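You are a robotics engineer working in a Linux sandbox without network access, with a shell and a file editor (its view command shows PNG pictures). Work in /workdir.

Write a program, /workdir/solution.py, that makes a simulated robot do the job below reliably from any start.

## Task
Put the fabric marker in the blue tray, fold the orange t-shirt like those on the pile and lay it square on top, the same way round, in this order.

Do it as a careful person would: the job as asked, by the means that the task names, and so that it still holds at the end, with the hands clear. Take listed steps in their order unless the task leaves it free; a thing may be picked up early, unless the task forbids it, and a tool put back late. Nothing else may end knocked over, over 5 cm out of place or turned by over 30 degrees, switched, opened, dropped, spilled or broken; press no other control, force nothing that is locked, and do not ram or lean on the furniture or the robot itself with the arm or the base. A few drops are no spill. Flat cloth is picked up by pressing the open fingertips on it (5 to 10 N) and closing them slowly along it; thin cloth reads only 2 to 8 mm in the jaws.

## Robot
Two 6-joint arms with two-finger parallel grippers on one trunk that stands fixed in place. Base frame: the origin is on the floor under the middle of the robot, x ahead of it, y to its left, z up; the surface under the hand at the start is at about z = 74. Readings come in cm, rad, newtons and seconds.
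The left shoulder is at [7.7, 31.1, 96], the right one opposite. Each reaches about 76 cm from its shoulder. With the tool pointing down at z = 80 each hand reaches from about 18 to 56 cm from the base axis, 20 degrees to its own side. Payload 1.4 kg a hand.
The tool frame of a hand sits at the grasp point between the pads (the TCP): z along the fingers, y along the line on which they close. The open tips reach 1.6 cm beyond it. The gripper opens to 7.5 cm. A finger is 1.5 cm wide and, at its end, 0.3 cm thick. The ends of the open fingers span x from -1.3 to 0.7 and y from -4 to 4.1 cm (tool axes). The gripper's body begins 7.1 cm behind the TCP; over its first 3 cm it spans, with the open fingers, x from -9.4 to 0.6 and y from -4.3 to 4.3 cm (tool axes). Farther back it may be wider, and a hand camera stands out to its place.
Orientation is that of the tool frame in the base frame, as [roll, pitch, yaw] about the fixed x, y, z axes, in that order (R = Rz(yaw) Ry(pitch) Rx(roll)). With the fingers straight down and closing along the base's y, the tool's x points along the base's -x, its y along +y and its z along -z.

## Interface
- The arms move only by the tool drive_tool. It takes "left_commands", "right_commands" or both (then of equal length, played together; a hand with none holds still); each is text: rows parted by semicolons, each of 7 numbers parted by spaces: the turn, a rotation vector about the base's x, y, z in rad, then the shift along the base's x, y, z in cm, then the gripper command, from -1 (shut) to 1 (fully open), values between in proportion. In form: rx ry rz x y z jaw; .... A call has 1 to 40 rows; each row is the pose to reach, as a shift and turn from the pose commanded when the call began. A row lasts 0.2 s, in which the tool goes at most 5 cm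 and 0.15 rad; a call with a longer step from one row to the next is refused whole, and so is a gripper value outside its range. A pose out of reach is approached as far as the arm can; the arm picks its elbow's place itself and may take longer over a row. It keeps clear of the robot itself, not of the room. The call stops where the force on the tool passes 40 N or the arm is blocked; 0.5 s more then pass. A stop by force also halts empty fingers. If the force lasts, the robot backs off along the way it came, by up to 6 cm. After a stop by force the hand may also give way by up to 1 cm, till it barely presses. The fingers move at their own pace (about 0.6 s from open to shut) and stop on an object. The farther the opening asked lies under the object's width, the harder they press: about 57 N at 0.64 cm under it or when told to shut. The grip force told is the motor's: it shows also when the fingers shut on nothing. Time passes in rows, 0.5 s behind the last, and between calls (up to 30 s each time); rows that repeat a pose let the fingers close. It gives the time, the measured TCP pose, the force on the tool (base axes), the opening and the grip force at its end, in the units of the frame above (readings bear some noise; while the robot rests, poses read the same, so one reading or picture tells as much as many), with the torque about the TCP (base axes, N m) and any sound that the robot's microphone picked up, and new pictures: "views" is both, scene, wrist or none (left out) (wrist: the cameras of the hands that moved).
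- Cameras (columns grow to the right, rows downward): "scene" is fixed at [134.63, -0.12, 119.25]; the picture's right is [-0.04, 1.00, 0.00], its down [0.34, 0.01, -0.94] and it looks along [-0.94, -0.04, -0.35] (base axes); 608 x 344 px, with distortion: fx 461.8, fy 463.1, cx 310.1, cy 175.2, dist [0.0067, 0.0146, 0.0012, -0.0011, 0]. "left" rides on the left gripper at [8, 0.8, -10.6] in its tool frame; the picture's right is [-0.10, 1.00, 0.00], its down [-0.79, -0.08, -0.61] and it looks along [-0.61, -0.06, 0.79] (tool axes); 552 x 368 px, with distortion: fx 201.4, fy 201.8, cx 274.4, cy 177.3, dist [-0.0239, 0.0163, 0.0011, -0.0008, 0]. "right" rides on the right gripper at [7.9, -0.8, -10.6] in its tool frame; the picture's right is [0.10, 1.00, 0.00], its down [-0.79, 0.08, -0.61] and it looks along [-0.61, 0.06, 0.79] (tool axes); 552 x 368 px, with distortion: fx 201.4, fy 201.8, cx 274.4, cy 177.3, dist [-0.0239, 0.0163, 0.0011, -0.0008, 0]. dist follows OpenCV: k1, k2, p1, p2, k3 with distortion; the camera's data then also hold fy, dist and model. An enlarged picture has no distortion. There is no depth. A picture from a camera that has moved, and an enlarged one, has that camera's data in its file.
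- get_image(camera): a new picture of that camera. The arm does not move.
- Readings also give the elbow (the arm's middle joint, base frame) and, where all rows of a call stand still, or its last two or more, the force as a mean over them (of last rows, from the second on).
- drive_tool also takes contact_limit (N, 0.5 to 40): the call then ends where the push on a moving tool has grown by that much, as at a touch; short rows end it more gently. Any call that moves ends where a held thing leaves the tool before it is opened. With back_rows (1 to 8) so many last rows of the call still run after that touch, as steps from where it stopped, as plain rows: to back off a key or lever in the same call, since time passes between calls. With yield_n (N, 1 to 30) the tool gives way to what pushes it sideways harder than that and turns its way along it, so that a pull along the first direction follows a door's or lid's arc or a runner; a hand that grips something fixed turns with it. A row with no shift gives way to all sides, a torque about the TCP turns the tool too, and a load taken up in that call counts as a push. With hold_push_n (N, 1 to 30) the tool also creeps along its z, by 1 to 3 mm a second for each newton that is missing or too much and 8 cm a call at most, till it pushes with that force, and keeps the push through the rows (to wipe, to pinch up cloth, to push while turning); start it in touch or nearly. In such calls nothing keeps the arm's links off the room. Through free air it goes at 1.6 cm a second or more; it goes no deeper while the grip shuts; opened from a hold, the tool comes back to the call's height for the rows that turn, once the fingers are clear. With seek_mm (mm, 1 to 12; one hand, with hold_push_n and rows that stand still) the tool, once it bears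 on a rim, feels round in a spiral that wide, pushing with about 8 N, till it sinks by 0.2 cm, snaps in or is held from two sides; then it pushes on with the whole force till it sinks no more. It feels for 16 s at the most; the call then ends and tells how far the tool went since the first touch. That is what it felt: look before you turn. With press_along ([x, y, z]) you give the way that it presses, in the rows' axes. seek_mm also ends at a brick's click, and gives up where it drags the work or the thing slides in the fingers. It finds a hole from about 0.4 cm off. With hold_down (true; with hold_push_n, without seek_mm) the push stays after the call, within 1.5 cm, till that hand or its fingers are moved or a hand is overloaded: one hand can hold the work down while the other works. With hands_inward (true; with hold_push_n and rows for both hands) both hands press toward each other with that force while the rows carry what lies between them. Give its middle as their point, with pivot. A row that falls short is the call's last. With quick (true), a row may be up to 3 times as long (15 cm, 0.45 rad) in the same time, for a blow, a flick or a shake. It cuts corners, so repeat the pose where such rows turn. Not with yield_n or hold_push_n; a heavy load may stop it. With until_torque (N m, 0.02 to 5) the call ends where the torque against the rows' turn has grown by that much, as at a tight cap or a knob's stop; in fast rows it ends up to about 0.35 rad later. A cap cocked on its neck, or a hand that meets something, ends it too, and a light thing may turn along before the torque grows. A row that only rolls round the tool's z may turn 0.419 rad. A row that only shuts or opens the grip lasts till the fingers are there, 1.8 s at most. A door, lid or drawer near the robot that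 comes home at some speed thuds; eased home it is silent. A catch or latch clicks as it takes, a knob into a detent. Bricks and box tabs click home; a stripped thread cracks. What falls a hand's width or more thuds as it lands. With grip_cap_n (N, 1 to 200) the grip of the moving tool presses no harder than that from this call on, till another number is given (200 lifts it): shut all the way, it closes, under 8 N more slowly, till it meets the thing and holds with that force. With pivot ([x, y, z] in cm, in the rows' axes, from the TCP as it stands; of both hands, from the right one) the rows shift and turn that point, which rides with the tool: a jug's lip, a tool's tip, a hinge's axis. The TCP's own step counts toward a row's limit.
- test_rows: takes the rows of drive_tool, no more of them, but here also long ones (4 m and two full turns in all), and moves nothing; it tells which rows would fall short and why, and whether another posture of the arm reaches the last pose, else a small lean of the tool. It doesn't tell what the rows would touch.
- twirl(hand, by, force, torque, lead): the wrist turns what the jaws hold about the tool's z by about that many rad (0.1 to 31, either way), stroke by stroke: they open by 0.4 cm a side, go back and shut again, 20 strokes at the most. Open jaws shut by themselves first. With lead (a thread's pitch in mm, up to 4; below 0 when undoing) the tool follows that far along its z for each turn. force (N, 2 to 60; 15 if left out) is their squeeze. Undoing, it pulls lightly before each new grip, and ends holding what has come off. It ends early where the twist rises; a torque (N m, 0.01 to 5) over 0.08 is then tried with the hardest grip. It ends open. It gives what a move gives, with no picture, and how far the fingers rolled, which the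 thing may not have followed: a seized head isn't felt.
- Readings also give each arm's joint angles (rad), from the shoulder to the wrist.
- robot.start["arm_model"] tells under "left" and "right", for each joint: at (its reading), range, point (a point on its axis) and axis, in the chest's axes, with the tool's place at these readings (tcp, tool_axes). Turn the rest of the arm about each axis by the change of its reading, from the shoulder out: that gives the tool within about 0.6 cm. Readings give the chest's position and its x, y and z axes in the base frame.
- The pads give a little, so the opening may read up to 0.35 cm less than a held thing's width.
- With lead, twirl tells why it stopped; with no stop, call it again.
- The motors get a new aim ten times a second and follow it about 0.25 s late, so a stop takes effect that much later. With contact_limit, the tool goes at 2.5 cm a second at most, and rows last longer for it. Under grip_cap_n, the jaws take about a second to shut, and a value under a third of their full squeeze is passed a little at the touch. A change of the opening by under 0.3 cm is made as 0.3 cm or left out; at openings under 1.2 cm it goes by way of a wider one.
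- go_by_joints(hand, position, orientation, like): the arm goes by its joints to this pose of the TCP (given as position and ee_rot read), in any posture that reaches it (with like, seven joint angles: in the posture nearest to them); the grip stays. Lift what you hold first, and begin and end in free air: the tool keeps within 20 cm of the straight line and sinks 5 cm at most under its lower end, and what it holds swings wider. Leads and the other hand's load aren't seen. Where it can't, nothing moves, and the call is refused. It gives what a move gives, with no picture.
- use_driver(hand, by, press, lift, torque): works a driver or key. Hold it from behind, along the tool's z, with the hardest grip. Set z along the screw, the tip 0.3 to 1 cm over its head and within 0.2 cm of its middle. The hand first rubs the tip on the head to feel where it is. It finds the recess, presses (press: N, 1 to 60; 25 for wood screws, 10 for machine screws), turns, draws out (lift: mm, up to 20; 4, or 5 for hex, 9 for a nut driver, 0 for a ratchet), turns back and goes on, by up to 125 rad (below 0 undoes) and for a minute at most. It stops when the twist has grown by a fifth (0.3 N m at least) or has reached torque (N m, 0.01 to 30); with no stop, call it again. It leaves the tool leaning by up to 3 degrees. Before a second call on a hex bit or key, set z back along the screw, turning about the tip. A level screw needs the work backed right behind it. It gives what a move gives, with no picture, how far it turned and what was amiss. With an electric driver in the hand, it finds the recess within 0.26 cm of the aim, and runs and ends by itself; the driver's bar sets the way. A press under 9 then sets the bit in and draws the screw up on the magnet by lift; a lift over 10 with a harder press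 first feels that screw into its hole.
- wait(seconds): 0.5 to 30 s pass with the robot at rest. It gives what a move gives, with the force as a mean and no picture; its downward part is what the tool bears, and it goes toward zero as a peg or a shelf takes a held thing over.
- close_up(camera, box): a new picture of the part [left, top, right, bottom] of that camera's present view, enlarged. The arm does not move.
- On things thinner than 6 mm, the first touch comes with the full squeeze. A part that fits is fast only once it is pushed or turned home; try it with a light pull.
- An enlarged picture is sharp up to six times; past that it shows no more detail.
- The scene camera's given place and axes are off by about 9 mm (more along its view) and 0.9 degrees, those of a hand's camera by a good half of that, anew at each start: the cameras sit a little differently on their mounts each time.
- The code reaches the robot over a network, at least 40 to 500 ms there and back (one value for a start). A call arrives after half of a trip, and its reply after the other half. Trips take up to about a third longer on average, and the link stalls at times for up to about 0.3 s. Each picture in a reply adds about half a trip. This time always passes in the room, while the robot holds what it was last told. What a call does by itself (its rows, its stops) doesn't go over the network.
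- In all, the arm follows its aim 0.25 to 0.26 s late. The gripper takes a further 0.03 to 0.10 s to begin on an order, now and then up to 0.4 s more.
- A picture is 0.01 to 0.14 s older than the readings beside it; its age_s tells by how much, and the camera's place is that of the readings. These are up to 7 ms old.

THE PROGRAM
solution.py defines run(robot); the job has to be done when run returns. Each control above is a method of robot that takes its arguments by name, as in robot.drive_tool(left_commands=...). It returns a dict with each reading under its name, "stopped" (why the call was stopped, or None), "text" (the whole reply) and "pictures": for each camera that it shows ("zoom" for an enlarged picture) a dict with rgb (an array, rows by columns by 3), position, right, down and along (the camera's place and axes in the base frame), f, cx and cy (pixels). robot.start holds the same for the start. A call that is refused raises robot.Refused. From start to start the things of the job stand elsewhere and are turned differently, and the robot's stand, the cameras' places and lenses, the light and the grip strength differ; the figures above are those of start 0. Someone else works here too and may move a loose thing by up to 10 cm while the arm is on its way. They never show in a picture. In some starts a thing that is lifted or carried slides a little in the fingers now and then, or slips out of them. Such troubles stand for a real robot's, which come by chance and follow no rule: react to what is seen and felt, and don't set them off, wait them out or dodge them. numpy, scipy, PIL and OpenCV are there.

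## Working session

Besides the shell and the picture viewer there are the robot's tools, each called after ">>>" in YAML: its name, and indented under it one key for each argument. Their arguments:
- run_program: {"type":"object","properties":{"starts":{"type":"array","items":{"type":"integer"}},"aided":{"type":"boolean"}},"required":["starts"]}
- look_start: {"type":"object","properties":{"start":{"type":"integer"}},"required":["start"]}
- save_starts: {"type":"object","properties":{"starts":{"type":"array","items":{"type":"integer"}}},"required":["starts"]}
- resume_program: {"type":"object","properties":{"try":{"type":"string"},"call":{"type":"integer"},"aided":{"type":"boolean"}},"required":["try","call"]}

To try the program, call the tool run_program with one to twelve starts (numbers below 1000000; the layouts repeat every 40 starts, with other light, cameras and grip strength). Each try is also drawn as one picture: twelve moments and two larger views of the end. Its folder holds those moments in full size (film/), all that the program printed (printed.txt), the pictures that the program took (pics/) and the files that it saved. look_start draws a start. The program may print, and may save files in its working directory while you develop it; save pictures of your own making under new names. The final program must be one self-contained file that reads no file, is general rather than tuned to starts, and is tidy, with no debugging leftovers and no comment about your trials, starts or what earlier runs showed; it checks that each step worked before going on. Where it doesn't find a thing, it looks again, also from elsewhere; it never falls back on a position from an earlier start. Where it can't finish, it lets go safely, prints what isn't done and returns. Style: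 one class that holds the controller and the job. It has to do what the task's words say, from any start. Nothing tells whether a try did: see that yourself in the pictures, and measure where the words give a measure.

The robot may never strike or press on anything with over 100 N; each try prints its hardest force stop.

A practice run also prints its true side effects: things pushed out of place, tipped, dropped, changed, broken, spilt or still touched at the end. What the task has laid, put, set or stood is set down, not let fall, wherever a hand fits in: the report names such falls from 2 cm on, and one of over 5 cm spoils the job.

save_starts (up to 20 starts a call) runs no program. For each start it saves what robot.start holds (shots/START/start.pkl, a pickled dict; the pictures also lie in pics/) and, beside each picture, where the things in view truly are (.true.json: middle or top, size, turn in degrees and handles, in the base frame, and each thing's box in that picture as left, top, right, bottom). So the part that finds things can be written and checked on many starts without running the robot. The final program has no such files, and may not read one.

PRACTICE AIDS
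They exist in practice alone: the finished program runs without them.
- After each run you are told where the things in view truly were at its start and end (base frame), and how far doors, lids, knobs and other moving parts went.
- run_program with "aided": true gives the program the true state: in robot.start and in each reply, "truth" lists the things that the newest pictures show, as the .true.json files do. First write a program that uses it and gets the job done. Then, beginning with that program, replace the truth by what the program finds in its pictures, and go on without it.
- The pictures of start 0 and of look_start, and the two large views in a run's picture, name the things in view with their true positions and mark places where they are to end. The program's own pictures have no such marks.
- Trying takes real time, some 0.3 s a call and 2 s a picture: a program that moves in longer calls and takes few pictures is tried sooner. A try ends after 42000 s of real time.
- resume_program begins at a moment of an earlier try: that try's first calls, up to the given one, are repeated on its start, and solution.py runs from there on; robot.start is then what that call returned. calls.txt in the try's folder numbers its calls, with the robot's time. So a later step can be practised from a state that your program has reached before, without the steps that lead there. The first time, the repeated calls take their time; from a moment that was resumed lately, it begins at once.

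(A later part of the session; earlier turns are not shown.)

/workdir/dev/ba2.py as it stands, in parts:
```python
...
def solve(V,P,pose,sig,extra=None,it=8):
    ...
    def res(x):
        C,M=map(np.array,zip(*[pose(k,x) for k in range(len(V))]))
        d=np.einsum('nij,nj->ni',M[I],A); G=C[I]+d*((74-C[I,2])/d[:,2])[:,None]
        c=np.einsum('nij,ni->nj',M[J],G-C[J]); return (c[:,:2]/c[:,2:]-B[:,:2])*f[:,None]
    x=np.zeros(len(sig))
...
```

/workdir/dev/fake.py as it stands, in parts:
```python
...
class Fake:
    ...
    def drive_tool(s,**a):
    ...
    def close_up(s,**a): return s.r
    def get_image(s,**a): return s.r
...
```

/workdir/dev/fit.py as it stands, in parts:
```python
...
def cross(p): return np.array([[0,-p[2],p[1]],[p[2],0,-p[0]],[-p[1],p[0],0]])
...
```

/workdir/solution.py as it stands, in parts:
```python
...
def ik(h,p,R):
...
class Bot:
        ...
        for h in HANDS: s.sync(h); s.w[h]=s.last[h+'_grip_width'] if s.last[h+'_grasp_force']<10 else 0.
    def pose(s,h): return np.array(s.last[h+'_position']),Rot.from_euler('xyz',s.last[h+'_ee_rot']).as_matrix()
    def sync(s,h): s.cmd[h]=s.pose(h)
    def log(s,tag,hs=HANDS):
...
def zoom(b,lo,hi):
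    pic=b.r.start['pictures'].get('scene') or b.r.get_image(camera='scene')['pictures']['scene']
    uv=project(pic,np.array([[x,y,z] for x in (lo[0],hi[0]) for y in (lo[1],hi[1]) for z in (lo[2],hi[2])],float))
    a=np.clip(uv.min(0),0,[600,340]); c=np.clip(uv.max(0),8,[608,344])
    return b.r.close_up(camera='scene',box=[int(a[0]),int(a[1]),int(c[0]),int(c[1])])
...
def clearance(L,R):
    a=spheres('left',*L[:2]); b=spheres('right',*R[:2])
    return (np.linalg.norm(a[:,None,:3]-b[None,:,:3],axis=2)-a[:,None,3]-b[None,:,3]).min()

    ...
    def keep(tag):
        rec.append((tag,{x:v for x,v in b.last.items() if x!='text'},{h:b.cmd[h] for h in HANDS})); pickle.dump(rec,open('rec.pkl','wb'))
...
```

View /workdir/pics/a.png

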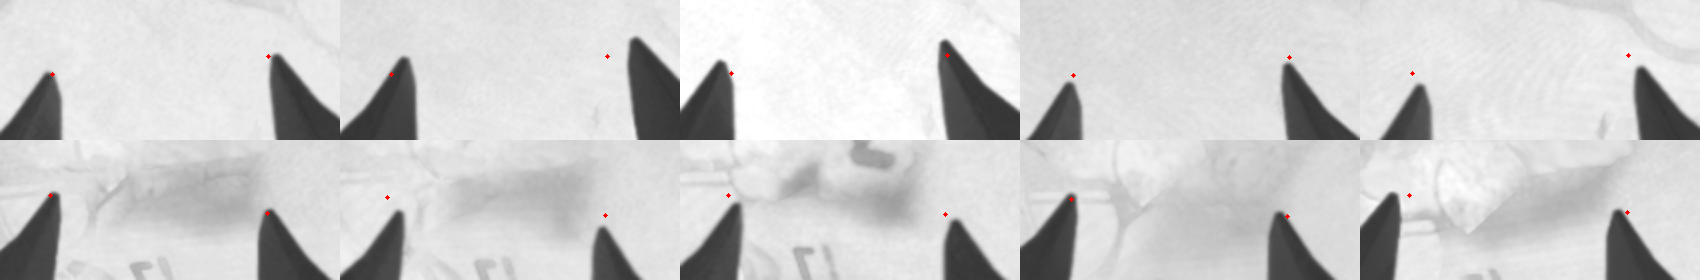

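```bash
mkdir -p /workdir/src && cd /workdir/src && cat > a_base.py <<'E'
"""Puts the fabric marker in the blue tray, then folds the t-shirt onto the pile.

Lengths are in cm, angles in rad. A hand's pose is the point between its fingertips and
the tool's axes, both in the frame of a map of the table that is made at the start.
"""
from math import acos, asin, atan2, cos, hypot, pi, sin

import cv2
import numpy as np
from scipy.spatial.transform import Rotation

HANDS = ("left", "right")
SIDE = {"left": 1, "right": -1}
UP = np.array([0.0, 0.0, 1.0])
DOWN = np.diag([-1.0, 1.0, -1.0])

TABLE = 74.0                            # height of the table top
BENCH = (16.0, 76.0, -54.0, 52.0)       # the part of it in use: x from, to, y from, to
CLOTH = 0.45                            # thickness of a garment lying flat

SHOULDER = {"left": np.array([6.0, 30.0, 96.0]), "right": np.array([6.0, -30.0, 96.0])}
UPPER_ARM, FOREARM, ELBOW_SET, WRIST = 26.4, 25.224, 0.2402, 7.4
WRIST_TO_TCP = np.array([4.4, 0.0, 16.63])
TCP_TO_TIP = 1.6
OPEN = 7.5
STIFFNESS = np.array([8000.0, 8000.0, 8000.0, 1000.0, 1000.0, 1000.0])     # N cm / rad
FRICTION_LAG = np.radians([0.28, 0.7, 0.7, 0.5, 0.5, 0.35])


def turn(vector):
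    return cv2.Rodrigues(np.asarray(vector, float))[0]


def turn_vector(matrix):
    return Rotation.from_matrix(matrix).as_rotvec()


def unit(angle):
    return np.array([cos(angle), sin(angle), 0.0])


def wrap(angle, period=2 * pi):
    return (angle + period / 2) % period - period / 2


def tool(yaw, pitch=0.0):
    """Axes of a hand that points down, faces along yaw and has its fingers pitched forward."""
    return turn(UP * yaw) @ turn([0, -pitch, 0]) @ DOWN


def eased(count):
    """Fractions of a way, one for each row, that start and end gently."""
    t = (np.arange(count) + 0.5) / count
    speed = np.minimum(1, np.minimum(t, 1 - t) / min(0.5, 2.5 / count))
    return np.cumsum(speed) / speed.sum()


class Failed(Exception):
    """A step cannot be finished."""


class ShirtFolder:
    def __init__(self, robot):
        self.robot = robot
        self.last = robot.start
        self.sift = cv2.SIFT_create(contrastThreshold=0.012, edgeThreshold=8)
        self.map_views = []
        self.scene_pose = None
        self.finger_mask = {}
        self.mount_shift = {hand: np.zeros(3) for hand in HANDS}
        self.arm_error = {hand: np.zeros(15) for hand in HANDS}
        self.sightings = {hand: [] for hand in HANDS}
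        self.commanded, self.goal, self.joints, self.drag = {}, {}, {}, {}
        for hand in HANDS:
            self.take_over(hand, self.last[hand + "_grip_width"])

    # ---------------------------------------------------------------- kinematics

    @staticmethod
    def inverse(hand, tcp, axes):
        """Joint angles for a pose of the TCP, or None where it is too far."""
        x, y, z = tcp - axes @ WRIST_TO_TCP - SHOULDER[hand]
        heading = atan2(y, x)
        local = turn(-UP * heading) @ axes
        pitch = atan2(local[0, 2], -local[2, 2])
        out, high = hypot(x, y) - 2 - WRIST * sin(pitch), z + WRIST * cos(pitch)
        span = hypot(out, high)
        if not 2 < span < UPPER_ARM + FOREARM:
            return None
        upper = atan2(high, out) + acos((UPPER_ARM ** 2 + span ** 2 - FOREARM ** 2) / (2 * UPPER_ARM * span))
        fore = atan2(high - UPPER_ARM * sin(upper), out - UPPER_ARM * cos(upper)) - ELBOW_SET
        roll = asin(np.clip(local[1, 2], -1, 1))
        rest = (turn([0, -pitch, 0]) @ turn([roll, 0, 0]) @ DOWN).T @ local
        return np.array([heading, pi / 2 - upper, upper - fore, pi / 2 + fore - pitch, roll,
                         atan2(rest[1, 0], rest[0, 0])])

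    @staticmethod
    def forward(hand, q):
        upper = pi / 2 - q[1]
        fore = upper - q[2]
        pitch = pi / 2 + fore - q[3]
        out = 2 + UPPER_ARM * cos(upper) + FOREARM * cos(fore + ELBOW_SET) + WRIST * sin(pitch)
        high = UPPER_ARM * sin(upper) + FOREARM * sin(fore + ELBOW_SET) - WRIST * cos(pitch)
        axes = turn(UP * q[0]) @ turn([0, -pitch, 0]) @ turn([q[4], 0, 0]) @ DOWN @ turn(UP * q[5])
        return SHOULDER[hand] + unit(q[0]) * out + UP * high + axes @ WRIST_TO_TCP, axes

    def jacobian(self, hand, q):
        tcp, axes = self.forward(hand, q)
        columns = []
        for step in np.eye(6) * 1e-4:
            moved, turned = self.forward(hand, q + step)
            spin = turned @ axes.T
            columns.append([*(moved - tcp), spin[2, 1], spin[0, 2], spin[1, 0]])
        return np.array(columns).T / 1e-4

    def in_reach(self, hand, tip, axes, margin=0.08):
        q = self.inverse(hand, tip - axes[:, 2] * TCP_TO_TIP, axes)
        return q is not None and min(2.05 - q[1], q[2] - 0.4, 3.0 - q[2], 1.53 - abs(q[3]), 1.53 - abs(q[4])) > margin

    @staticmethod
    def leaned(hand, tip, axes, angle):
        """The axes with the fingers leaned away from the shoulder."""
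        away = tip - SHOULDER[hand]
        return turn(np.array([away[1], -away[0], 0]) / hypot(*away[:2]) * angle) @ axes

    def lean_needed(self, hand, tip, axes):
        for angle in np.arange(0, 1.55, 0.02):
            if self.in_reach(hand, tip, self.leaned(hand, tip, axes, angle)):
                return angle
        raise Failed(f"the {hand} hand cannot reach {np.round(tip).tolist()}")

    # ---------------------------------------------------------------- where the hands truly are

    def reading(self, hand):
        return (np.array(self.last[hand + "_position"], float),
                Rotation.from_euler("xyz", self.last[hand + "_ee_rot"]).as_matrix())

    ERROR_SPREAD = np.array([0.008] * 3 + [0.05] * 3 + [0.25] * 3 + [0.006] * 3 + [1.0, 1.0, 0.5])

    def error_terms(self, hand, q):
        """How joint offsets, a shift and a turn of the tool, and a shift of the arm move the TCP."""
        axes = self.forward(hand, q)[1]
        terms = np.zeros((6, 15))
        terms[:, :6] = self.jacobian(hand, q)
        terms[:3, 6:9] = terms[3:, 9:12] = axes
        terms[:3, 12:] = np.eye(3)
        return terms * self.ERROR_SPREAD

    def true_pose(self, hand):
        """The fingertips' place and the tool's axes now."""
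        tcp, axes = self.reading(hand)
        error = self.error_terms(hand, self.read_joints(hand)) @ self.arm_error[hand]
        axes = turn(error[3:]) @ axes
        return tcp + error[:3] + axes[:, 2] * TCP_TO_TIP, axes

    def read_joints(self, hand):
        q = self.inverse(hand, *self.reading(hand))
        return self.joints[hand] if q is None else q

    def as_read(self, hand, tip, axes):
        """The pose that the motors read when the hand is truly at the given one."""
        near = self.leaned(hand, tip, axes, self.lean_needed(hand, tip, axes))
        q = self.inverse(hand, tip - near[:, 2] * TCP_TO_TIP, near)
        error = self.error_terms(hand, q) @ self.arm_error[hand]
        return tip - error[:3] - np.cross(error[3:], near[:, 2] * TCP_TO_TIP), turn(-error[3:]) @ axes

    # ---------------------------------------------------------------- motion

    def take_over(self, hand, width):
        """Plan on from where the hand is."""
        self.commanded[hand] = self.reading(hand)
        self.joints[hand] = self.read_joints(hand)
        self.drag[hand] = np.zeros(6)
        self.goal[hand] = (*self.true_pose(hand), width)

    def motor_path(self, hand, path, push):
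        """TCP commands for a path: leaned where it is far, and with the arm's errors, its
        friction and its give under a downward push allowed for."""
        poses = [self.as_read(hand, tip, axes) for tip, axes, _ in path]
        leans = np.array([self.lean_needed(hand, *pose) for pose in poses])
        index = np.arange(len(path))
        leans = (leans - 0.06 * abs(index[:, None] - index)).max(axis=1)
        commands = []
        for (tip, axes), lean, force, step in zip(poses, leans, np.broadcast_to(push, len(path)), path):
            axes = self.leaned(hand, tip, axes, lean)
            q = self.inverse(hand, tip - axes[:, 2] * TCP_TO_TIP, axes)
            if q is None:
                raise Failed(f"the {hand} hand cannot reach {np.round(tip).tolist()}")
            if abs(q[5]) > 1.98:
                axes = axes @ turn(UP * (np.sign(q[5]) * 1.98 - q[5]))
                q = self.inverse(hand, tip - axes[:, 2] * TCP_TO_TIP, axes)
            self.drag[hand] = np.clip(self.drag[hand] + (q - self.joints[hand]) / 0.004, -1, 1)
            self.joints[hand] = q
            q = q + FRICTION_LAG * self.drag[hand]
            if force:
                q = q - force * self.jacobian(hand, q)[2] / STIFFNESS
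            commands.append((*self.forward(hand, q), step[2]))
        return commands

    @staticmethod
    def between(a, b, count):
        spin = turn_vector(b[1] @ a[1].T)
        return [(a[0] + (b[0] - a[0]) * t, turn(spin * t) @ a[1], a[2] + (b[2] - a[2]) * t)
                for t in np.arange(1, count + 1) / count]

    def subdivided(self, begin, paths, step, angle):
        """The hands' paths in step with each other, with no row longer than step and angle."""
        length = max(len(path) for path in paths.values())
        rows, now = {hand: [] for hand in paths}, dict(begin)
        for i in range(length):
            then = {hand: path[min(i, len(path) - 1)] for hand, path in paths.items()}
            size = max(max(np.linalg.norm(then[hand][0] - now[hand][0]) / step,
                           np.linalg.norm(turn_vector(then[hand][1] @ now[hand][1].T)) / angle) for hand in paths)
            for hand in paths:
                rows[hand] += self.between(now[hand], then[hand], max(1, int(np.ceil(size - 1e-6))))
            now = then
        return rows

    def as_text(self, hand, rows):
        tcp, axes = self.commanded[hand]
        return "; ".join(" ".join(f"{v:.4f}" for v in (*turn_vector(r @ axes.T), *(p - tcp),
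                                                      np.clip(2 * w / OPEN - 1, -1, 1))) for p, r, w in rows)

    def move(self, step=4.4, push=0.0, **paths):
        """Take the hands through their waypoints (tip, axes, opening); None keeps a value.
        Tells whether they got there."""
        for hand, path in paths.items():
            filled = [self.goal[hand]]
            for point in path:
                filled.append(tuple(old if new is None else new for old, new in zip(filled[-1], point)))
            paths[hand] = [(np.asarray(tip, float), axes, width) for tip, axes, width in filled[1:]]
        paths = self.subdivided(self.goal, paths, step, 0.13)
        commands = {hand: self.motor_path(hand, path, push) for hand, path in paths.items()}
        begin = {hand: (*self.commanded[hand], self.goal[hand][2]) for hand in paths}
        rows = self.subdivided(begin, commands, 4.95, 0.149)
        for first in range(0, len(next(iter(rows.values()))), 40):
            part = {hand: all_rows[first:first + 40] for hand, all_rows in rows.items()}
            self.last = self.robot.drive_tool(**{hand + "_commands": self.as_text(hand, part[hand]) for hand in part})
            if self.last["stopped"] or any("out of reach" in key for key in self.last):
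                for hand in paths:
                    self.take_over(hand, paths[hand][-1][2])
                return False
            for hand in paths:
                self.commanded[hand] = part[hand][-1][:2]
        for hand in paths:
            self.goal[hand] = paths[hand][-1]
        return True

    def must_move(self, **how):
        if not self.move(**how):
            raise Failed(f"an arm did not get through ({self.last['stopped'] or 'out of reach'})")

E
cat > b_see.py <<'E'
    # ---------------------------------------------------------------- pictures

    @staticmethod
    def new_view(picture, camera):
        u, _, vt = np.linalg.svd(np.array([picture["right"], picture["down"], picture["along"]], float).T)
        lens = np.array([[picture["f"], 0, picture["cx"]], [0, picture.get("fy", picture["f"]), picture["cy"]],
                         [0, 0, 1]], float)
        return {"camera": camera, "rgb": np.ascontiguousarray(picture["rgb"]), "lens": lens,
                "dist": np.array(picture.get("dist", [0] * 5), float),
                "place": np.array(picture["position"], float), "axes": u @ vt}

    @staticmethod
    def project(view, points):
        """Pixels of points; far outside the picture for those behind or beside the camera."""
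        local = (points - view["place"]) @ view["axes"]
        depth = np.maximum(local[..., 2], 1e-3)
        x, y = np.clip(local[..., 0] / depth, -3, 3), np.clip(local[..., 1] / depth, -3, 3)
        k1, k2, p1, p2, k3 = view["dist"]
        r = x * x + y * y
        gain = 1 + r * (k1 + r * (k2 + r * k3))
        gain = np.where(r < 3.5, gain, 1)
        u = x * gain + 2 * p1 * x * y + p2 * (r + 2 * x * x)
        v = y * gain + 2 * p2 * x * y + p1 * (r + 2 * y * y)
        lens = view["lens"]
        return np.stack([np.where(local[..., 2] > 0, lens[0, 0] * u + lens[0, 2], -99), lens[1, 1] * v + lens[1, 2]], -1)

    @staticmethod
    def rays(view, pixels):
        flat = cv2.undistortPoints(np.array(pixels, float).reshape(-1, 1, 2), view["lens"], view["dist"])
        return np.c_[flat.reshape(-1, 2), np.ones(len(flat))]

    @staticmethod
    def grid(box, height, scale):
        """Points of a level rectangle; rows run along x and columns along y."""
        x, y = np.meshgrid(np.arange(box[0], box[1], 1 / scale), np.arange(box[2], box[3], 1 / scale), indexing="ij")
        return np.stack([x, y, np.full_like(x, height)], -1)

    def sample(self, view, points):
        """The view's colours at a grid of points, and which of them it shows."""
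        pixels = self.project(view, points).astype(np.float32)
        free = np.ones(view["rgb"].shape[:2], np.uint8)
        if view["camera"] in self.finger_mask:
            free[self.finger_mask[view["camera"]]] = 0
        free[[0, 1, -2, -1]] = free[:, [0, 1, -2, -1]] = 0
        return (cv2.remap(view["rgb"], pixels, None, cv2.INTER_LINEAR).astype(np.float32),
                cv2.remap(free, pixels, None, cv2.INTER_NEAREST) > 0)

    def find_specks(self, view):
        """Note the marks of the bare table top, described as seen from straight above."""
        scale = 7.0
        colours, shown = self.sample(view, self.grid(BENCH, TABLE, scale))
        grey = cv2.cvtColor(colours, cv2.COLOR_RGB2GRAY)
        level = np.log(grey + 8)
        detail = np.clip(128 + 250 * (level - cv2.blur(cv2.blur(level, (29, 29)), (29, 29))), 0, 255).astype(np.uint8)
        smooth = cv2.blur(colours, (5, 5))
        bare = shown & (grey > 40) & (smooth.max(axis=2) < 1.7 * smooth.min(axis=2))
        points = self.sift.detect(detail, cv2.erode(bare.astype(np.uint8), np.ones((7, 7))))
        points = list({(round(p.pt[0]), round(p.pt[1]), round(p.size)): p for p in points if p.size > 2.6}.values())
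        for point in points:
            point.angle = 0
        view["specks"] = None
        if len(points) >= 12:
            points, marks = self.sift.compute(detail, points)
            xy = np.array([p.pt[::-1] for p in points]) / scale + [BENCH[0], BENCH[2]]
            view["specks"] = {"xy": xy, "marks": marks / (np.linalg.norm(marks, axis=1, keepdims=True) + 1e-6),
                              "rays": self.rays(view, self.project(view, np.c_[xy, np.full(len(xy), TABLE)]))}

    @staticmethod
    def common_specks(a, b, within):
        """Indices of the specks that two views share."""
        a, b = a["specks"], b["specks"]
        if a is None or b is None:
            return [], []
        unlike = 2 - 2 * a["marks"] @ b["marks"].T
        for axis in (0, 1):
            unlike[abs(a["xy"][:, None, axis] - b["xy"][:, axis]) > within] = 4
        best, each = unlike.argmin(axis=1), np.arange(len(unlike))
        first, second = np.partition(unlike, 1, axis=1)[:, :2].T
        sure = (unlike.argmin(axis=0)[best] == each) & (first < 0.7 * second) & (first < 0.35)
        i, j = each[sure], best[sure]
        if len(i) < 10:
            return [], []
        fits = cv2.findHomography(a["xy"][i], b["xy"][j], cv2.RANSAC, 0.3)[1]
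        if fits is None or fits.sum() < 10:
            return [], []
        return i[fits[:, 0] > 0], j[fits[:, 0] > 0]

    @staticmethod
    def on_table(place, directions):
        return place + directions * ((TABLE - place[..., 2]) / directions[..., 2])[..., None]

    @staticmethod
    def fit(misses, count, rounds):
        """Robust least squares on pixel misses, for unknowns with a prior spread of one.
        Gives the unknowns, what the pixels alone know of them, and the misses' sizes."""
        x = np.zeros(count)
        for _ in range(rounds):
            miss = misses(x)
            size = np.linalg.norm(miss, axis=1)
            weight = 0.7 / np.sqrt(1 + (size / max(1.5 * np.median(size), 0.5)) ** 2)[:, None]
            slope = np.stack([((misses(x + step) - miss) * weight).ravel() for step in np.eye(count) * 1e-3], 1) / 1e-3
            known = slope.T @ slope
            x = x - np.linalg.solve(known + np.eye(count), slope.T @ (miss * weight).ravel() + x)
        return x, known, np.linalg.norm(misses(x), axis=1)

    # ---------------------------------------------------------------- calibration

    POSE_NOISE = np.array([0.13] * 3 + [0.005] * 3)

    def hand_view(self, hand):
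        view = self.new_view(self.robot.get_image(camera=hand)["pictures"][hand], hand)
        tcp, axes = self.reading(hand)
        view.update(tcp=tcp, tool=axes, terms=self.error_terms(hand, self.read_joints(hand)),
                    mount=(axes.T @ (view["place"] - tcp), axes.T @ view["axes"]))
        return view

    def camera_pose(self, view, error):
        """Where a hand's camera is when the TCP is off its reading by this shift and turn."""
        axes = turn(error[3:]) @ view["tool"]
        return (view["tcp"] + error[:3] + axes @ (view["mount"][0] + self.mount_shift[view["camera"]]),
                axes @ view["mount"][1])

    def scene_view(self, box=BENCH, heights=(TABLE, TABLE + 8)):
        """An enlarged scene picture of a part of the bench."""
        whole = self.new_view(self.robot.start["pictures"]["scene"], "scene")
        if self.scene_pose:
            whole["place"], whole["axes"] = self.scene_pose
        corners = self.project(whole, np.array([[x, y, z] for x in box[:2] for y in box[2:] for z in heights], float))
        size = whole["rgb"].shape[1::-1]
        low, high = np.clip(corners.min(axis=0), 0, np.subtract(size, 20)), np.clip(corners.max(axis=0), 20, size)
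        reply = self.robot.close_up(camera="scene", box=[int(v) for v in (*low, *high)])
        view = self.new_view(reply["pictures"]["zoom"], "scene")
        view["place"], view["axes"] = whole["place"], whole["axes"]
        return view

    def find_fingers(self, hand, views):
        """Mask the open fingers in a hand's camera, and place the camera by their tips."""
        view = views[0]
        light = np.max([cv2.GaussianBlur(v["rgb"].max(axis=2).astype(np.float32), (0, 0), 0.7)
                        / np.percentile(v["rgb"].max(axis=2), 75) for v in views], axis=0)
        dark = cv2.morphologyEx((light < 0.62).astype(np.uint8), cv2.MORPH_OPEN, np.ones((2, 2)))
        parts = cv2.connectedComponents(dark)[1]
        tips = np.array([[0.3, -3.9, TCP_TO_TIP], [0.3, 3.9, TCP_TO_TIP]])
        expected = self.project(view, view["tcp"] + tips @ view["tool"].T)
        fingers, seen = np.zeros(dark.shape, bool), []
        for (u, v), side in zip(expected, (-1, 1)):
            root = parts[int(v) + 45, int(u) + side * 12]
            rows, columns = np.nonzero((parts == root) & (dark > 0))
            near = (abs(columns - u) < 25) & (abs(rows - v) < 25)
            if root and near.any():
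                fingers |= parts == root
                top = near & (rows <= rows[near].min() + 2)
                seen.append([columns[top].mean(), rows[top].min()])
        fingers[int(expected[:, 1].mean()) + 105:, int(expected[0, 0]) - 110:int(expected[1, 0]) + 110] = True
        self.finger_mask[hand] = cv2.dilate(fingers.astype(np.uint8), np.ones((9, 9))) > 0
        if len(seen) == 2 and abs(seen - expected).max() < 22:
            rays = self.rays(view, seen)

            def misses(x):
                local = (tips - view["mount"][0] - 0.35 * x) @ view["mount"][1]
                return (local[:, :2] / local[:, 2:] - rays[:, :2]) * view["lens"][0, 0]
            self.mount_shift[hand] = 0.35 * self.fit(misses, 3, 3)[0]

    def make_map(self, views):
        """Adjust all cameras and both arms' errors until the views agree on the table's specks."""
        for view in views:
            self.find_specks(view)
        links = []
        for a in range(len(views)):
            for b in range(a):
                shared = list(zip(*self.common_specks(views[a], views[b], 9.0)))
                links += [(a, b, views[a]["specks"]["rays"][i], views[b]["specks"]["rays"][j])
                          for i, j in shared[::len(shared) // 40 + 1]]
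        if len(links) < 100:
            raise Failed("the pictures of the table do not match")
        first, second, first_rays, second_rays = (np.array(column) for column in zip(*links))
        source, target = np.r_[first, second], np.r_[second, first]
        source_rays, target_rays = np.r_[first_rays, second_rays], np.r_[second_rays, first_rays]
        focal = np.array([min(view["lens"][0, 0], 700) for view in views])
        reach = [np.linalg.norm(self.on_table(views[k]["place"], views[k]["axes"] @ ray) - views[k]["place"]) ** 2
                 / (views[k]["place"][2] - TABLE) / focal[k] for k, ray in zip(source, source_rays)]
        sharper = np.array(reach) <= np.roll(reach, len(links))
        source, target, source_rays, target_rays = (a[sharper] for a in (source, target, source_rays, target_rays))

        def arm_part(x, hand):
            return x[6:36].reshape(2, 15)[HANDS.index(hand)]

        def tool_error(x, k):
            return views[k]["terms"] @ arm_part(x, views[k]["camera"]) + x[36 + 6 * k:42 + 6 * k] * self.POSE_NOISE

        def poses(x):
            return [self.camera_pose(view, tool_error(x, k)) if view["camera"] in HANDS else
                    (view["place"] + 0.8 * x[:3], turn(0.01 * x[3:6]) @ view["axes"]) for k, view in enumerate(views)]

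        def misses(x):
            places, axes = (np.array(column) for column in zip(*poses(x)))
            points = self.on_table(places[source], np.einsum("nij,nj->ni", axes[source], source_rays))
            local = np.einsum("nij,ni->nj", axes[target], points - places[target])
            return (local[:, :2] / local[:, 2:] - target_rays[:, :2]) * focal[target, None]

        x, _, sizes = self.fit(misses, 36 + 6 * sum(view["camera"] in HANDS for view in views), 7)
        if np.median(sizes) > 1.2:
            raise Failed("the pictures of the table do not agree")
        for k, (view, pose) in enumerate(zip(views, poses(x))):
            view["place"], view["axes"] = pose
            if view["camera"] not in HANDS:
                self.scene_pose = pose
            if ((source == k) | (target == k))[sizes < 1.5].sum() >= 25:
                self.map_views.append(view)
                if view["camera"] in HANDS:
                    self.note_sighting(view, tool_error(x, k), np.zeros((6, 6)))
        for hand in HANDS:
            self.goal[hand] = (*self.true_pose(hand), self.goal[hand][2])
        return sizes

    def note_sighting(self, view, error, doubt):
        """Refit an arm's errors with one more measurement of them."""
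        hand = view["camera"]
        weight = np.linalg.inv(doubt + np.diag(self.POSE_NOISE ** 2))
        self.sightings[hand].append((view["terms"].T @ weight @ view["terms"], view["terms"].T @ weight @ error))
        known, pull = (sum(column) for column in zip(*self.sightings[hand]))
        self.arm_error[hand] = np.linalg.solve(known + np.eye(15), pull)

    def look(self, hand):
        """A picture from a hand, placed on the map; it also tells the arm's error there."""
        view = self.hand_view(hand)
        expected = view["terms"] @ self.arm_error[hand]
        view["place"], view["axes"] = self.camera_pose(view, expected)
        self.find_specks(view)
        points, rays = [], []
        for other in self.map_views:
            i, j = self.common_specks(view, other, 3.0)
            if len(i):
                points += list(self.on_table(other["place"], other["specks"]["rays"][j] @ other["axes"].T))
                rays += list(view["specks"]["rays"][i])
        if len(points) >= 20:
            points, rays, spread = np.array(points), np.array(rays), np.array([0.5] * 3 + [0.02] * 3)

            def misses(x):
                place, axes = self.camera_pose(view, expected + x * spread)
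                local = (points - place) @ axes
                return (local[:, :2] / local[:, 2:] - rays[:, :2]) * view["lens"][0, 0] * 0.5
            x, known, sizes = self.fit(misses, 6, 4)
            if np.median(sizes) < 1.0 and abs(x).max() < 4:
                view["place"], view["axes"] = self.camera_pose(view, expected + x * spread)
                self.note_sighting(view, expected + x * spread,
                                   np.linalg.inv(known + 0.01 * np.eye(6)) * np.outer(spread, spread))
        return view

    SURVEY = {"left": [(33, 38, 98, 0.0, 0.15), (46, 32, 96, -1.3, 0.0), (43, 14, 96, -1.1, 0.05), (31, 14, 95, 0.6, -0.1)],
              "right": [(31, -27, 100, 1.4, -0.15), (49, -34, 96, 0.0, 0.2), (42, -16, 96, 1.3, 0.05), (30, -20, 95, -0.3, -0.1)]}

    def rest_pose(self, hand):
        return np.array([27.0, 45.0 * SIDE[hand], 99.0]), tool(0.3 * SIDE[hand]), OPEN

    def survey(self):
        """Look over the bench with all cameras and calibrate them and the arms on it."""
        views = {hand: [] for hand in HANDS}
        for stops in zip(*self.SURVEY.values()):
            self.must_move(**{hand: [(stop[:3], tool(*stop[3:]), OPEN)] for hand, stop in zip(self.SURVEY, stops)})
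            for hand in HANDS:
                views[hand].append(self.hand_view(hand))
        self.must_move(**{hand: [self.rest_pose(hand)] for hand in HANDS})
        for hand in HANDS:
            views[hand].append(self.hand_view(hand))
            self.find_fingers(hand, views[hand])
        middle = (BENCH[2] + BENCH[3]) / 2
        halves = [self.scene_view((*BENCH[:2], *span)) for span in ((BENCH[2], middle + 8), (middle - 8, BENCH[3]))]
        return self.make_map(views["left"] + views["right"] + halves)

E
cat > /workdir/dev/d_survey.py <<'E'

import pickle,time
def run(robot):
    j=ShirtFolder(robot); t=time.process_time(); keep=[]
    old=j.make_map
    def mm(v): keep.extend(v); pickle.dump((v,j.finger_mask,j.mount_shift),open('raw.pkl','wb')); return old(v)
    j.make_map=mm
    s=j.survey(); out=open('out.txt','w'); np.set_printoptions(precision=2,suppress=True,linewidth=200)
    print('cpu %.1f t %.1f px %.2f n %d views %d'%(time.process_time()-t,j.last['t'],np.median(s),len(s),len(j.map_views)),j.mount_shift,file=out)
    extra=[]
    for L,R in (((50,33,88,-.2,.1),(31,-30,97,1.5,-.2)),((58,12,86,.07,.42),(56,-37,90,-.1,.15)),((30,25,90,-1.2,0),(23,0,86,.07,-.38))):
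        j.must_move(left=[(L[:3],tool(*L[3:]),OPEN)],right=[(R[:3],tool(*R[3:]),OPEN)])
        for h in HANDS:
            a=j.true_pose(h); n=len(j.sightings[h]); t=time.process_time(); v=j.look(h); b=j.true_pose(h); extra.append(v)
            print(h,'cpu %.1f'%(time.process_time()-t),len(j.sightings[h])-n,'miss',a[0]-j.goal[h][0],np.degrees(turn_vector(a[1]@j.goal[h][1].T)),'upd',b[0]-a[0],np.degrees(turn_vector(b[1]@a[1].T)),file=out)
    j.robot=None; j.sift=None; del j.make_map
    pickle.dump((j.__dict__,keep,extra),open('state.pkl','wb'))
E
cd /workdir && cat src/a_base.py src/b_see.py dev/d_survey.py > solution.py && python3 - <<'E'
import sys; sys.path.insert(0,'dev'); sys.path.insert(0,'.')
import solution as S, lib, numpy as np, fake
rng=np.random.default_rng(0)
for _ in range(3):
    p=np.array([35,20,90.])+rng.normal(size=3)*3; R=S.tool(rng.normal()*.5,.3)@S.turn([.1,0,0]); q=S.ShirtFolder.inverse('left',p,R); print(abs(q-lib.ik('left',p,R)).max(),abs(S.ShirtFolder.forward('left',q)[0]-p).max())
for k in (0,21,33):
  f=fake.Fake(k); j=S.ShirtFolder(f)
  for stops in zip(*j.SURVEY.values()):
    j.must_move(**{h:[(s[:3],S.tool(*s[3:]),7.5)] for h,s in zip(j.SURVEY,stops)}); print(j.last['t'],lib.clearance(j.commanded['left'],j.commanded['right']).round(),np.round(j.true_pose('left')[0],1),np.round(j.true_pose('right')[0],1),end='|')
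  print()
E
```

```text
2.8992139827099805e-05 7.105427357601002e-15
2.899213982687776e-05 1.4210854715202004e-14
2.8992139827099805e-05 1.4210854715202004e-14
2.9000000000000004 47.0 [33.  37.7 98. ] [ 30.6 -27.5 100.1]|6.000000000000001 51.0 [46.4 31.9 95.9] [ 49.5 -34.1  95.8]|8.900000000000002 10.0 [42.9 13.6 95.8] [ 42.  -15.7  95.8]|12.400000000000002 24.0 [30.9 14.  95.1] [ 29.9 -20.   95. ]|
2.9000000000000004 46.0 [33.1 38.  98. ] [ 30.6 -27.5 100.1]|6.000000000000001 51.0 [46.4 31.9 95.9] [ 49.5 -34.1  95.8]|8.900000000000002 10.0 [42.9 13.6 95.8] [ 42.  -15.7  95.8]|12.400000000000002 24.0 [30.9 14.  95.1] [ 29.9 -20.   95. ]|
2.9000000000000004 47.0 [33.  37.7 98. ] [ 30.6 -27.5 100.1]|6.000000000000001 51.0 [46.4 31.9 95.9] [ 49.5 -34.1  95.8]|8.900000000000002 10.0 [42.9 13.6 95.8] [ 42.  -15.7  95.8]|12.400000000000002 24.0 [30.9 14.  95.1] [ 29.9 -20.   95. ]|
```

```bash
cd /workdir && ls && ls src dev runs | head -120 && wc -l src/*.py dev/*.py solution.py
```

```text
dev
out.txt
pics
runs
shots
solution.py
src
start0
dev:
ba.py
ba2.py
ba3.py
c1.py
d_survey.py
e1.py
e2.py
e3.py
e4.py
e5.py
e6.py
fake.py
fit.py
k.py
keys.py
kin2.py
lib.py
p7.py
sheet.py
t1.py
tips.py
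top.py
var.py

runs:
002_start1
004_start0
005_start0
006_start0
006_start1
007_start0
007_start18
007_start4
007_start7
008_start11
009_start0
009_start18
009_start4
009_start7
010_start0
010_start1
010_start2
011_start0
012_start1
012_start10
012_start12
012_start19
012_start24
012_start25
012_start38
012_start9
013_start1
013_start16
013_start24
013_start25
013_start38

src:
a_base.py
b_see.py
   252 src/a_base.py
   270 src/b_see.py
    55 dev/ba.py
    43 dev/ba2.py
    23 dev/ba3.py
    29 dev/c1.py
    17 dev/d_survey.py
    13 dev/e1.py
    23 dev/e2.py
    36 dev/e3.py
    21 dev/e4.py
    46 dev/e5.py
    52 dev/e6.py
    30 dev/fake.py
    36 dev/fit.py
    19 dev/k.py
     6 dev/keys.py
    16 dev/kin2.py
   187 dev/lib.py
    25 dev/p7.py
    20 dev/sheet.py
    12 dev/t1.py
    12 dev/tips.py
    29 dev/top.py
     1 dev/var.py
   539 solution.py
  1812 total
```

```bash
cd /workdir && cat src/a_base.py
```

```text
"""Puts the fabric marker in the blue tray, then folds the t-shirt onto the pile.

Lengths are in cm, angles in rad. A hand's pose is the point between its fingertips and
the tool's axes, both in the frame of a map of the table that is made at the start.
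"""
from math import acos, asin, atan2, cos, hypot, pi, sin

import cv2
import numpy as np
from scipy.spatial.transform import Rotation

HANDS = ("left", "right")
SIDE = {"left": 1, "right": -1}
UP = np.array([0.0, 0.0, 1.0])
DOWN = np.diag([-1.0, 1.0, -1.0])

TABLE = 74.0                            # height of the table top
BENCH = (16.0, 76.0, -54.0, 52.0)       # the part of it in use: x from, to, y from, to
CLOTH = 0.45                            # thickness of a garment lying flat

SHOULDER = {"left": np.array([6.0, 30.0, 96.0]), "right": np.array([6.0, -30.0, 96.0])}
UPPER_ARM, FOREARM, ELBOW_SET, WRIST = 26.4, 25.224, 0.2402, 7.4
WRIST_TO_TCP = np.array([4.4, 0.0, 16.63])
TCP_TO_TIP = 1.6
OPEN = 7.5
STIFFNESS = np.array([8000.0, 8000.0, 8000.0, 1000.0, 1000.0, 1000.0])     # N cm / rad
FRICTION_LAG = np.radians([0.28, 0.7, 0.7, 0.5, 0.5, 0.35])


def turn(vector):
    return cv2.Rodrigues(np.asarray(vector, float))[0]


def turn_vector(matrix):
    return Rotation.from_matrix(matrix).as_rotvec()


def unit(angle):
    return np.array([cos(angle), sin(angle), 0.0])


def wrap(angle, period=2 * pi):
    return (angle + period / 2) % period - period / 2


def tool(yaw, pitch=0.0):
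    """Axes of a hand that points down, faces along yaw and has its fingers pitched forward."""
    return turn(UP * yaw) @ turn([0, -pitch, 0]) @ DOWN


def eased(count):
    """Fractions of a way, one for each row, that start and end gently."""
    t = (np.arange(count) + 0.5) / count
    speed = np.minimum(1, np.minimum(t, 1 - t) / min(0.5, 2.5 / count))
    return np.cumsum(speed) / speed.sum()


class Failed(Exception):
    """A step cannot be finished."""


class ShirtFolder:
    def __init__(self, robot):
        self.robot = robot
        self.last = robot.start
        self.sift = cv2.SIFT_create(contrastThreshold=0.012, edgeThreshold=8)
        self.map_views = []
        self.scene_pose = None
        self.finger_mask = {}
        self.mount_shift = {hand: np.zeros(3) for hand in HANDS}
        self.arm_error = {hand: np.zeros(15) for hand in HANDS}
        self.sightings = {hand: [] for hand in HANDS}
        self.commanded, self.goal, self.joints, self.drag = {}, {}, {}, {}
        for hand in HANDS:
            self.take_over(hand, self.last[hand + "_grip_width"])

    # ---------------------------------------------------------------- kinematics

    @staticmethod
    def inverse(hand, tcp, axes):
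        """Joint angles for a pose of the TCP, or None where it is too far."""
        x, y, z = tcp - axes @ WRIST_TO_TCP - SHOULDER[hand]
        heading = atan2(y, x)
        local = turn(-UP * heading) @ axes
        pitch = atan2(local[0, 2], -local[2, 2])
        out, high = hypot(x, y) - 2 - WRIST * sin(pitch), z + WRIST * cos(pitch)
        span = hypot(out, high)
        if not 2 < span < UPPER_ARM + FOREARM:
            return None
        upper = atan2(high, out) + acos((UPPER_ARM ** 2 + span ** 2 - FOREARM ** 2) / (2 * UPPER_ARM * span))
        fore = atan2(high - UPPER_ARM * sin(upper), out - UPPER_ARM * cos(upper)) - ELBOW_SET
        roll = asin(np.clip(local[1, 2], -1, 1))
        rest = (turn([0, -pitch, 0]) @ turn([roll, 0, 0]) @ DOWN).T @ local
        return np.array([heading, pi / 2 - upper, upper - fore, pi / 2 + fore - pitch, roll,
                         atan2(rest[1, 0], rest[0, 0])])

    @staticmethod
    def forward(hand, q):
        upper = pi / 2 - q[1]
        fore = upper - q[2]
        pitch = pi / 2 + fore - q[3]
        out = 2 + UPPER_ARM * cos(upper) + FOREARM * cos(fore + ELBOW_SET) + WRIST * sin(pitch)
        high = UPPER_ARM * sin(upper) + FOREARM * sin(fore + ELBOW_SET) - WRIST * cos(pitch)
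        axes = turn(UP * q[0]) @ turn([0, -pitch, 0]) @ turn([q[4], 0, 0]) @ DOWN @ turn(UP * q[5])
        return SHOULDER[hand] + unit(q[0]) * out + UP * high + axes @ WRIST_TO_TCP, axes

    def jacobian(self, hand, q):
        tcp, axes = self.forward(hand, q)
        columns = []
        for step in np.eye(6) * 1e-4:
            moved, turned = self.forward(hand, q + step)
            spin = turned @ axes.T
            columns.append([*(moved - tcp), spin[2, 1], spin[0, 2], spin[1, 0]])
        return np.array(columns).T / 1e-4

    def in_reach(self, hand, tip, axes, margin=0.08):
        q = self.inverse(hand, tip - axes[:, 2] * TCP_TO_TIP, axes)
        return q is not None and min(2.05 - q[1], q[2] - 0.4, 3.0 - q[2], 1.53 - abs(q[3]), 1.53 - abs(q[4])) > margin

    @staticmethod
    def leaned(hand, tip, axes, angle):
        """The axes with the fingers leaned away from the shoulder."""
        away = tip - SHOULDER[hand]
        return turn(np.array([away[1], -away[0], 0]) / hypot(*away[:2]) * angle) @ axes

    def lean_needed(self, hand, tip, axes):
        for angle in np.arange(0, 1.55, 0.02):
            if self.in_reach(hand, tip, self.leaned(hand, tip, axes, angle)):
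                return angle
        raise Failed(f"the {hand} hand cannot reach {np.round(tip).tolist()}")

    # ---------------------------------------------------------------- where the hands truly are

    def reading(self, hand):
        return (np.array(self.last[hand + "_position"], float),
                Rotation.from_euler("xyz", self.last[hand + "_ee_rot"]).as_matrix())

    ERROR_SPREAD = np.array([0.008] * 3 + [0.05] * 3 + [0.25] * 3 + [0.006] * 3 + [1.0, 1.0, 0.5])

    def error_terms(self, hand, q):
        """How joint offsets, a shift and a turn of the tool, and a shift of the arm move the TCP."""
        axes = self.forward(hand, q)[1]
        terms = np.zeros((6, 15))
        terms[:, :6] = self.jacobian(hand, q)
        terms[:3, 6:9] = terms[3:, 9:12] = axes
        terms[:3, 12:] = np.eye(3)
        return terms * self.ERROR_SPREAD

    def true_pose(self, hand):
        """The fingertips' place and the tool's axes now."""
        tcp, axes = self.reading(hand)
        error = self.error_terms(hand, self.read_joints(hand)) @ self.arm_error[hand]
        axes = turn(error[3:]) @ axes
        return tcp + error[:3] + axes[:, 2] * TCP_TO_TIP, axes

    def read_joints(self, hand):
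        q = self.inverse(hand, *self.reading(hand))
        return self.joints[hand] if q is None else q

    def as_read(self, hand, tip, axes):
        """The pose that the motors read when the hand is truly at the given one."""
        near = self.leaned(hand, tip, axes, self.lean_needed(hand, tip, axes))
        q = self.inverse(hand, tip - near[:, 2] * TCP_TO_TIP, near)
        error = self.error_terms(hand, q) @ self.arm_error[hand]
        return tip - error[:3] - np.cross(error[3:], near[:, 2] * TCP_TO_TIP), turn(-error[3:]) @ axes

    # ---------------------------------------------------------------- motion

    def take_over(self, hand, width):
        """Plan on from where the hand is."""
        self.commanded[hand] = self.reading(hand)
        self.joints[hand] = self.read_joints(hand)
        self.drag[hand] = np.zeros(6)
        self.goal[hand] = (*self.true_pose(hand), width)

    def motor_path(self, hand, path, push):
        """TCP commands for a path: leaned where it is far, and with the arm's errors, its
        friction and its give under a downward push allowed for."""
        poses = [self.as_read(hand, tip, axes) for tip, axes, _ in path]
        leans = np.array([self.lean_needed(hand, *pose) for pose in poses])
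        index = np.arange(len(path))
        leans = (leans - 0.06 * abs(index[:, None] - index)).max(axis=1)
        commands = []
        for (tip, axes), lean, force, step in zip(poses, leans, np.broadcast_to(push, len(path)), path):
            axes = self.leaned(hand, tip, axes, lean)
            q = self.inverse(hand, tip - axes[:, 2] * TCP_TO_TIP, axes)
            if q is None:
                raise Failed(f"the {hand} hand cannot reach {np.round(tip).tolist()}")
            if abs(q[5]) > 1.98:
                axes = axes @ turn(UP * (np.sign(q[5]) * 1.98 - q[5]))
                q = self.inverse(hand, tip - axes[:, 2] * TCP_TO_TIP, axes)
            self.drag[hand] = np.clip(self.drag[hand] + (q - self.joints[hand]) / 0.004, -1, 1)
            self.joints[hand] = q
            q = q + FRICTION_LAG * self.drag[hand]
            if force:
                q = q - force * self.jacobian(hand, q)[2] / STIFFNESS
            commands.append((*self.forward(hand, q), step[2]))
        return commands

    @staticmethod
    def between(a, b, count):
        spin = turn_vector(b[1] @ a[1].T)
        return [(a[0] + (b[0] - a[0]) * t, turn(spin * t) @ a[1], a[2] + (b[2] - a[2]) * t)
                for t in np.arange(1, count + 1) / count]

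    def subdivided(self, begin, paths, step, angle):
        """The hands' paths in step with each other, with no row longer than step and angle."""
        length = max(len(path) for path in paths.values())
        rows, now = {hand: [] for hand in paths}, dict(begin)
        for i in range(length):
            then = {hand: path[min(i, len(path) - 1)] for hand, path in paths.items()}
            size = max(max(np.linalg.norm(then[hand][0] - now[hand][0]) / step,
                           np.linalg.norm(turn_vector(then[hand][1] @ now[hand][1].T)) / angle) for hand in paths)
            for hand in paths:
                rows[hand] += self.between(now[hand], then[hand], max(1, int(np.ceil(size - 1e-6))))
            now = then
        return rows

    def as_text(self, hand, rows):
        tcp, axes = self.commanded[hand]
        return "; ".join(" ".join(f"{v:.4f}" for v in (*turn_vector(r @ axes.T), *(p - tcp),
                                                      np.clip(2 * w / OPEN - 1, -1, 1))) for p, r, w in rows)

    def move(self, step=4.4, push=0.0, **paths):
        """Take the hands through their waypoints (tip, axes, opening); None keeps a value.
        Tells whether they got there."""
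        for hand, path in paths.items():
            filled = [self.goal[hand]]
            for point in path:
                filled.append(tuple(old if new is None else new for old, new in zip(filled[-1], point)))
            paths[hand] = [(np.asarray(tip, float), axes, width) for tip, axes, width in filled[1:]]
        paths = self.subdivided(self.goal, paths, step, 0.13)
        commands = {hand: self.motor_path(hand, path, push) for hand, path in paths.items()}
        begin = {hand: (*self.commanded[hand], self.goal[hand][2]) for hand in paths}
        rows = self.subdivided(begin, commands, 4.95, 0.149)
        for first in range(0, len(next(iter(rows.values()))), 40):
            part = {hand: all_rows[first:first + 40] for hand, all_rows in rows.items()}
            self.last = self.robot.drive_tool(**{hand + "_commands": self.as_text(hand, part[hand]) for hand in part})
            if self.last["stopped"] or any("out of reach" in key for key in self.last):
                for hand in paths:
                    self.take_over(hand, paths[hand][-1][2])
                return False
            for hand in paths:
                self.commanded[hand] = part[hand][-1][:2]
        for hand in paths:
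            self.goal[hand] = paths[hand][-1]
        return True

    def must_move(self, **how):
        if not self.move(**how):
            raise Failed(f"an arm did not get through ({self.last['stopped'] or 'out of reach'})")
```

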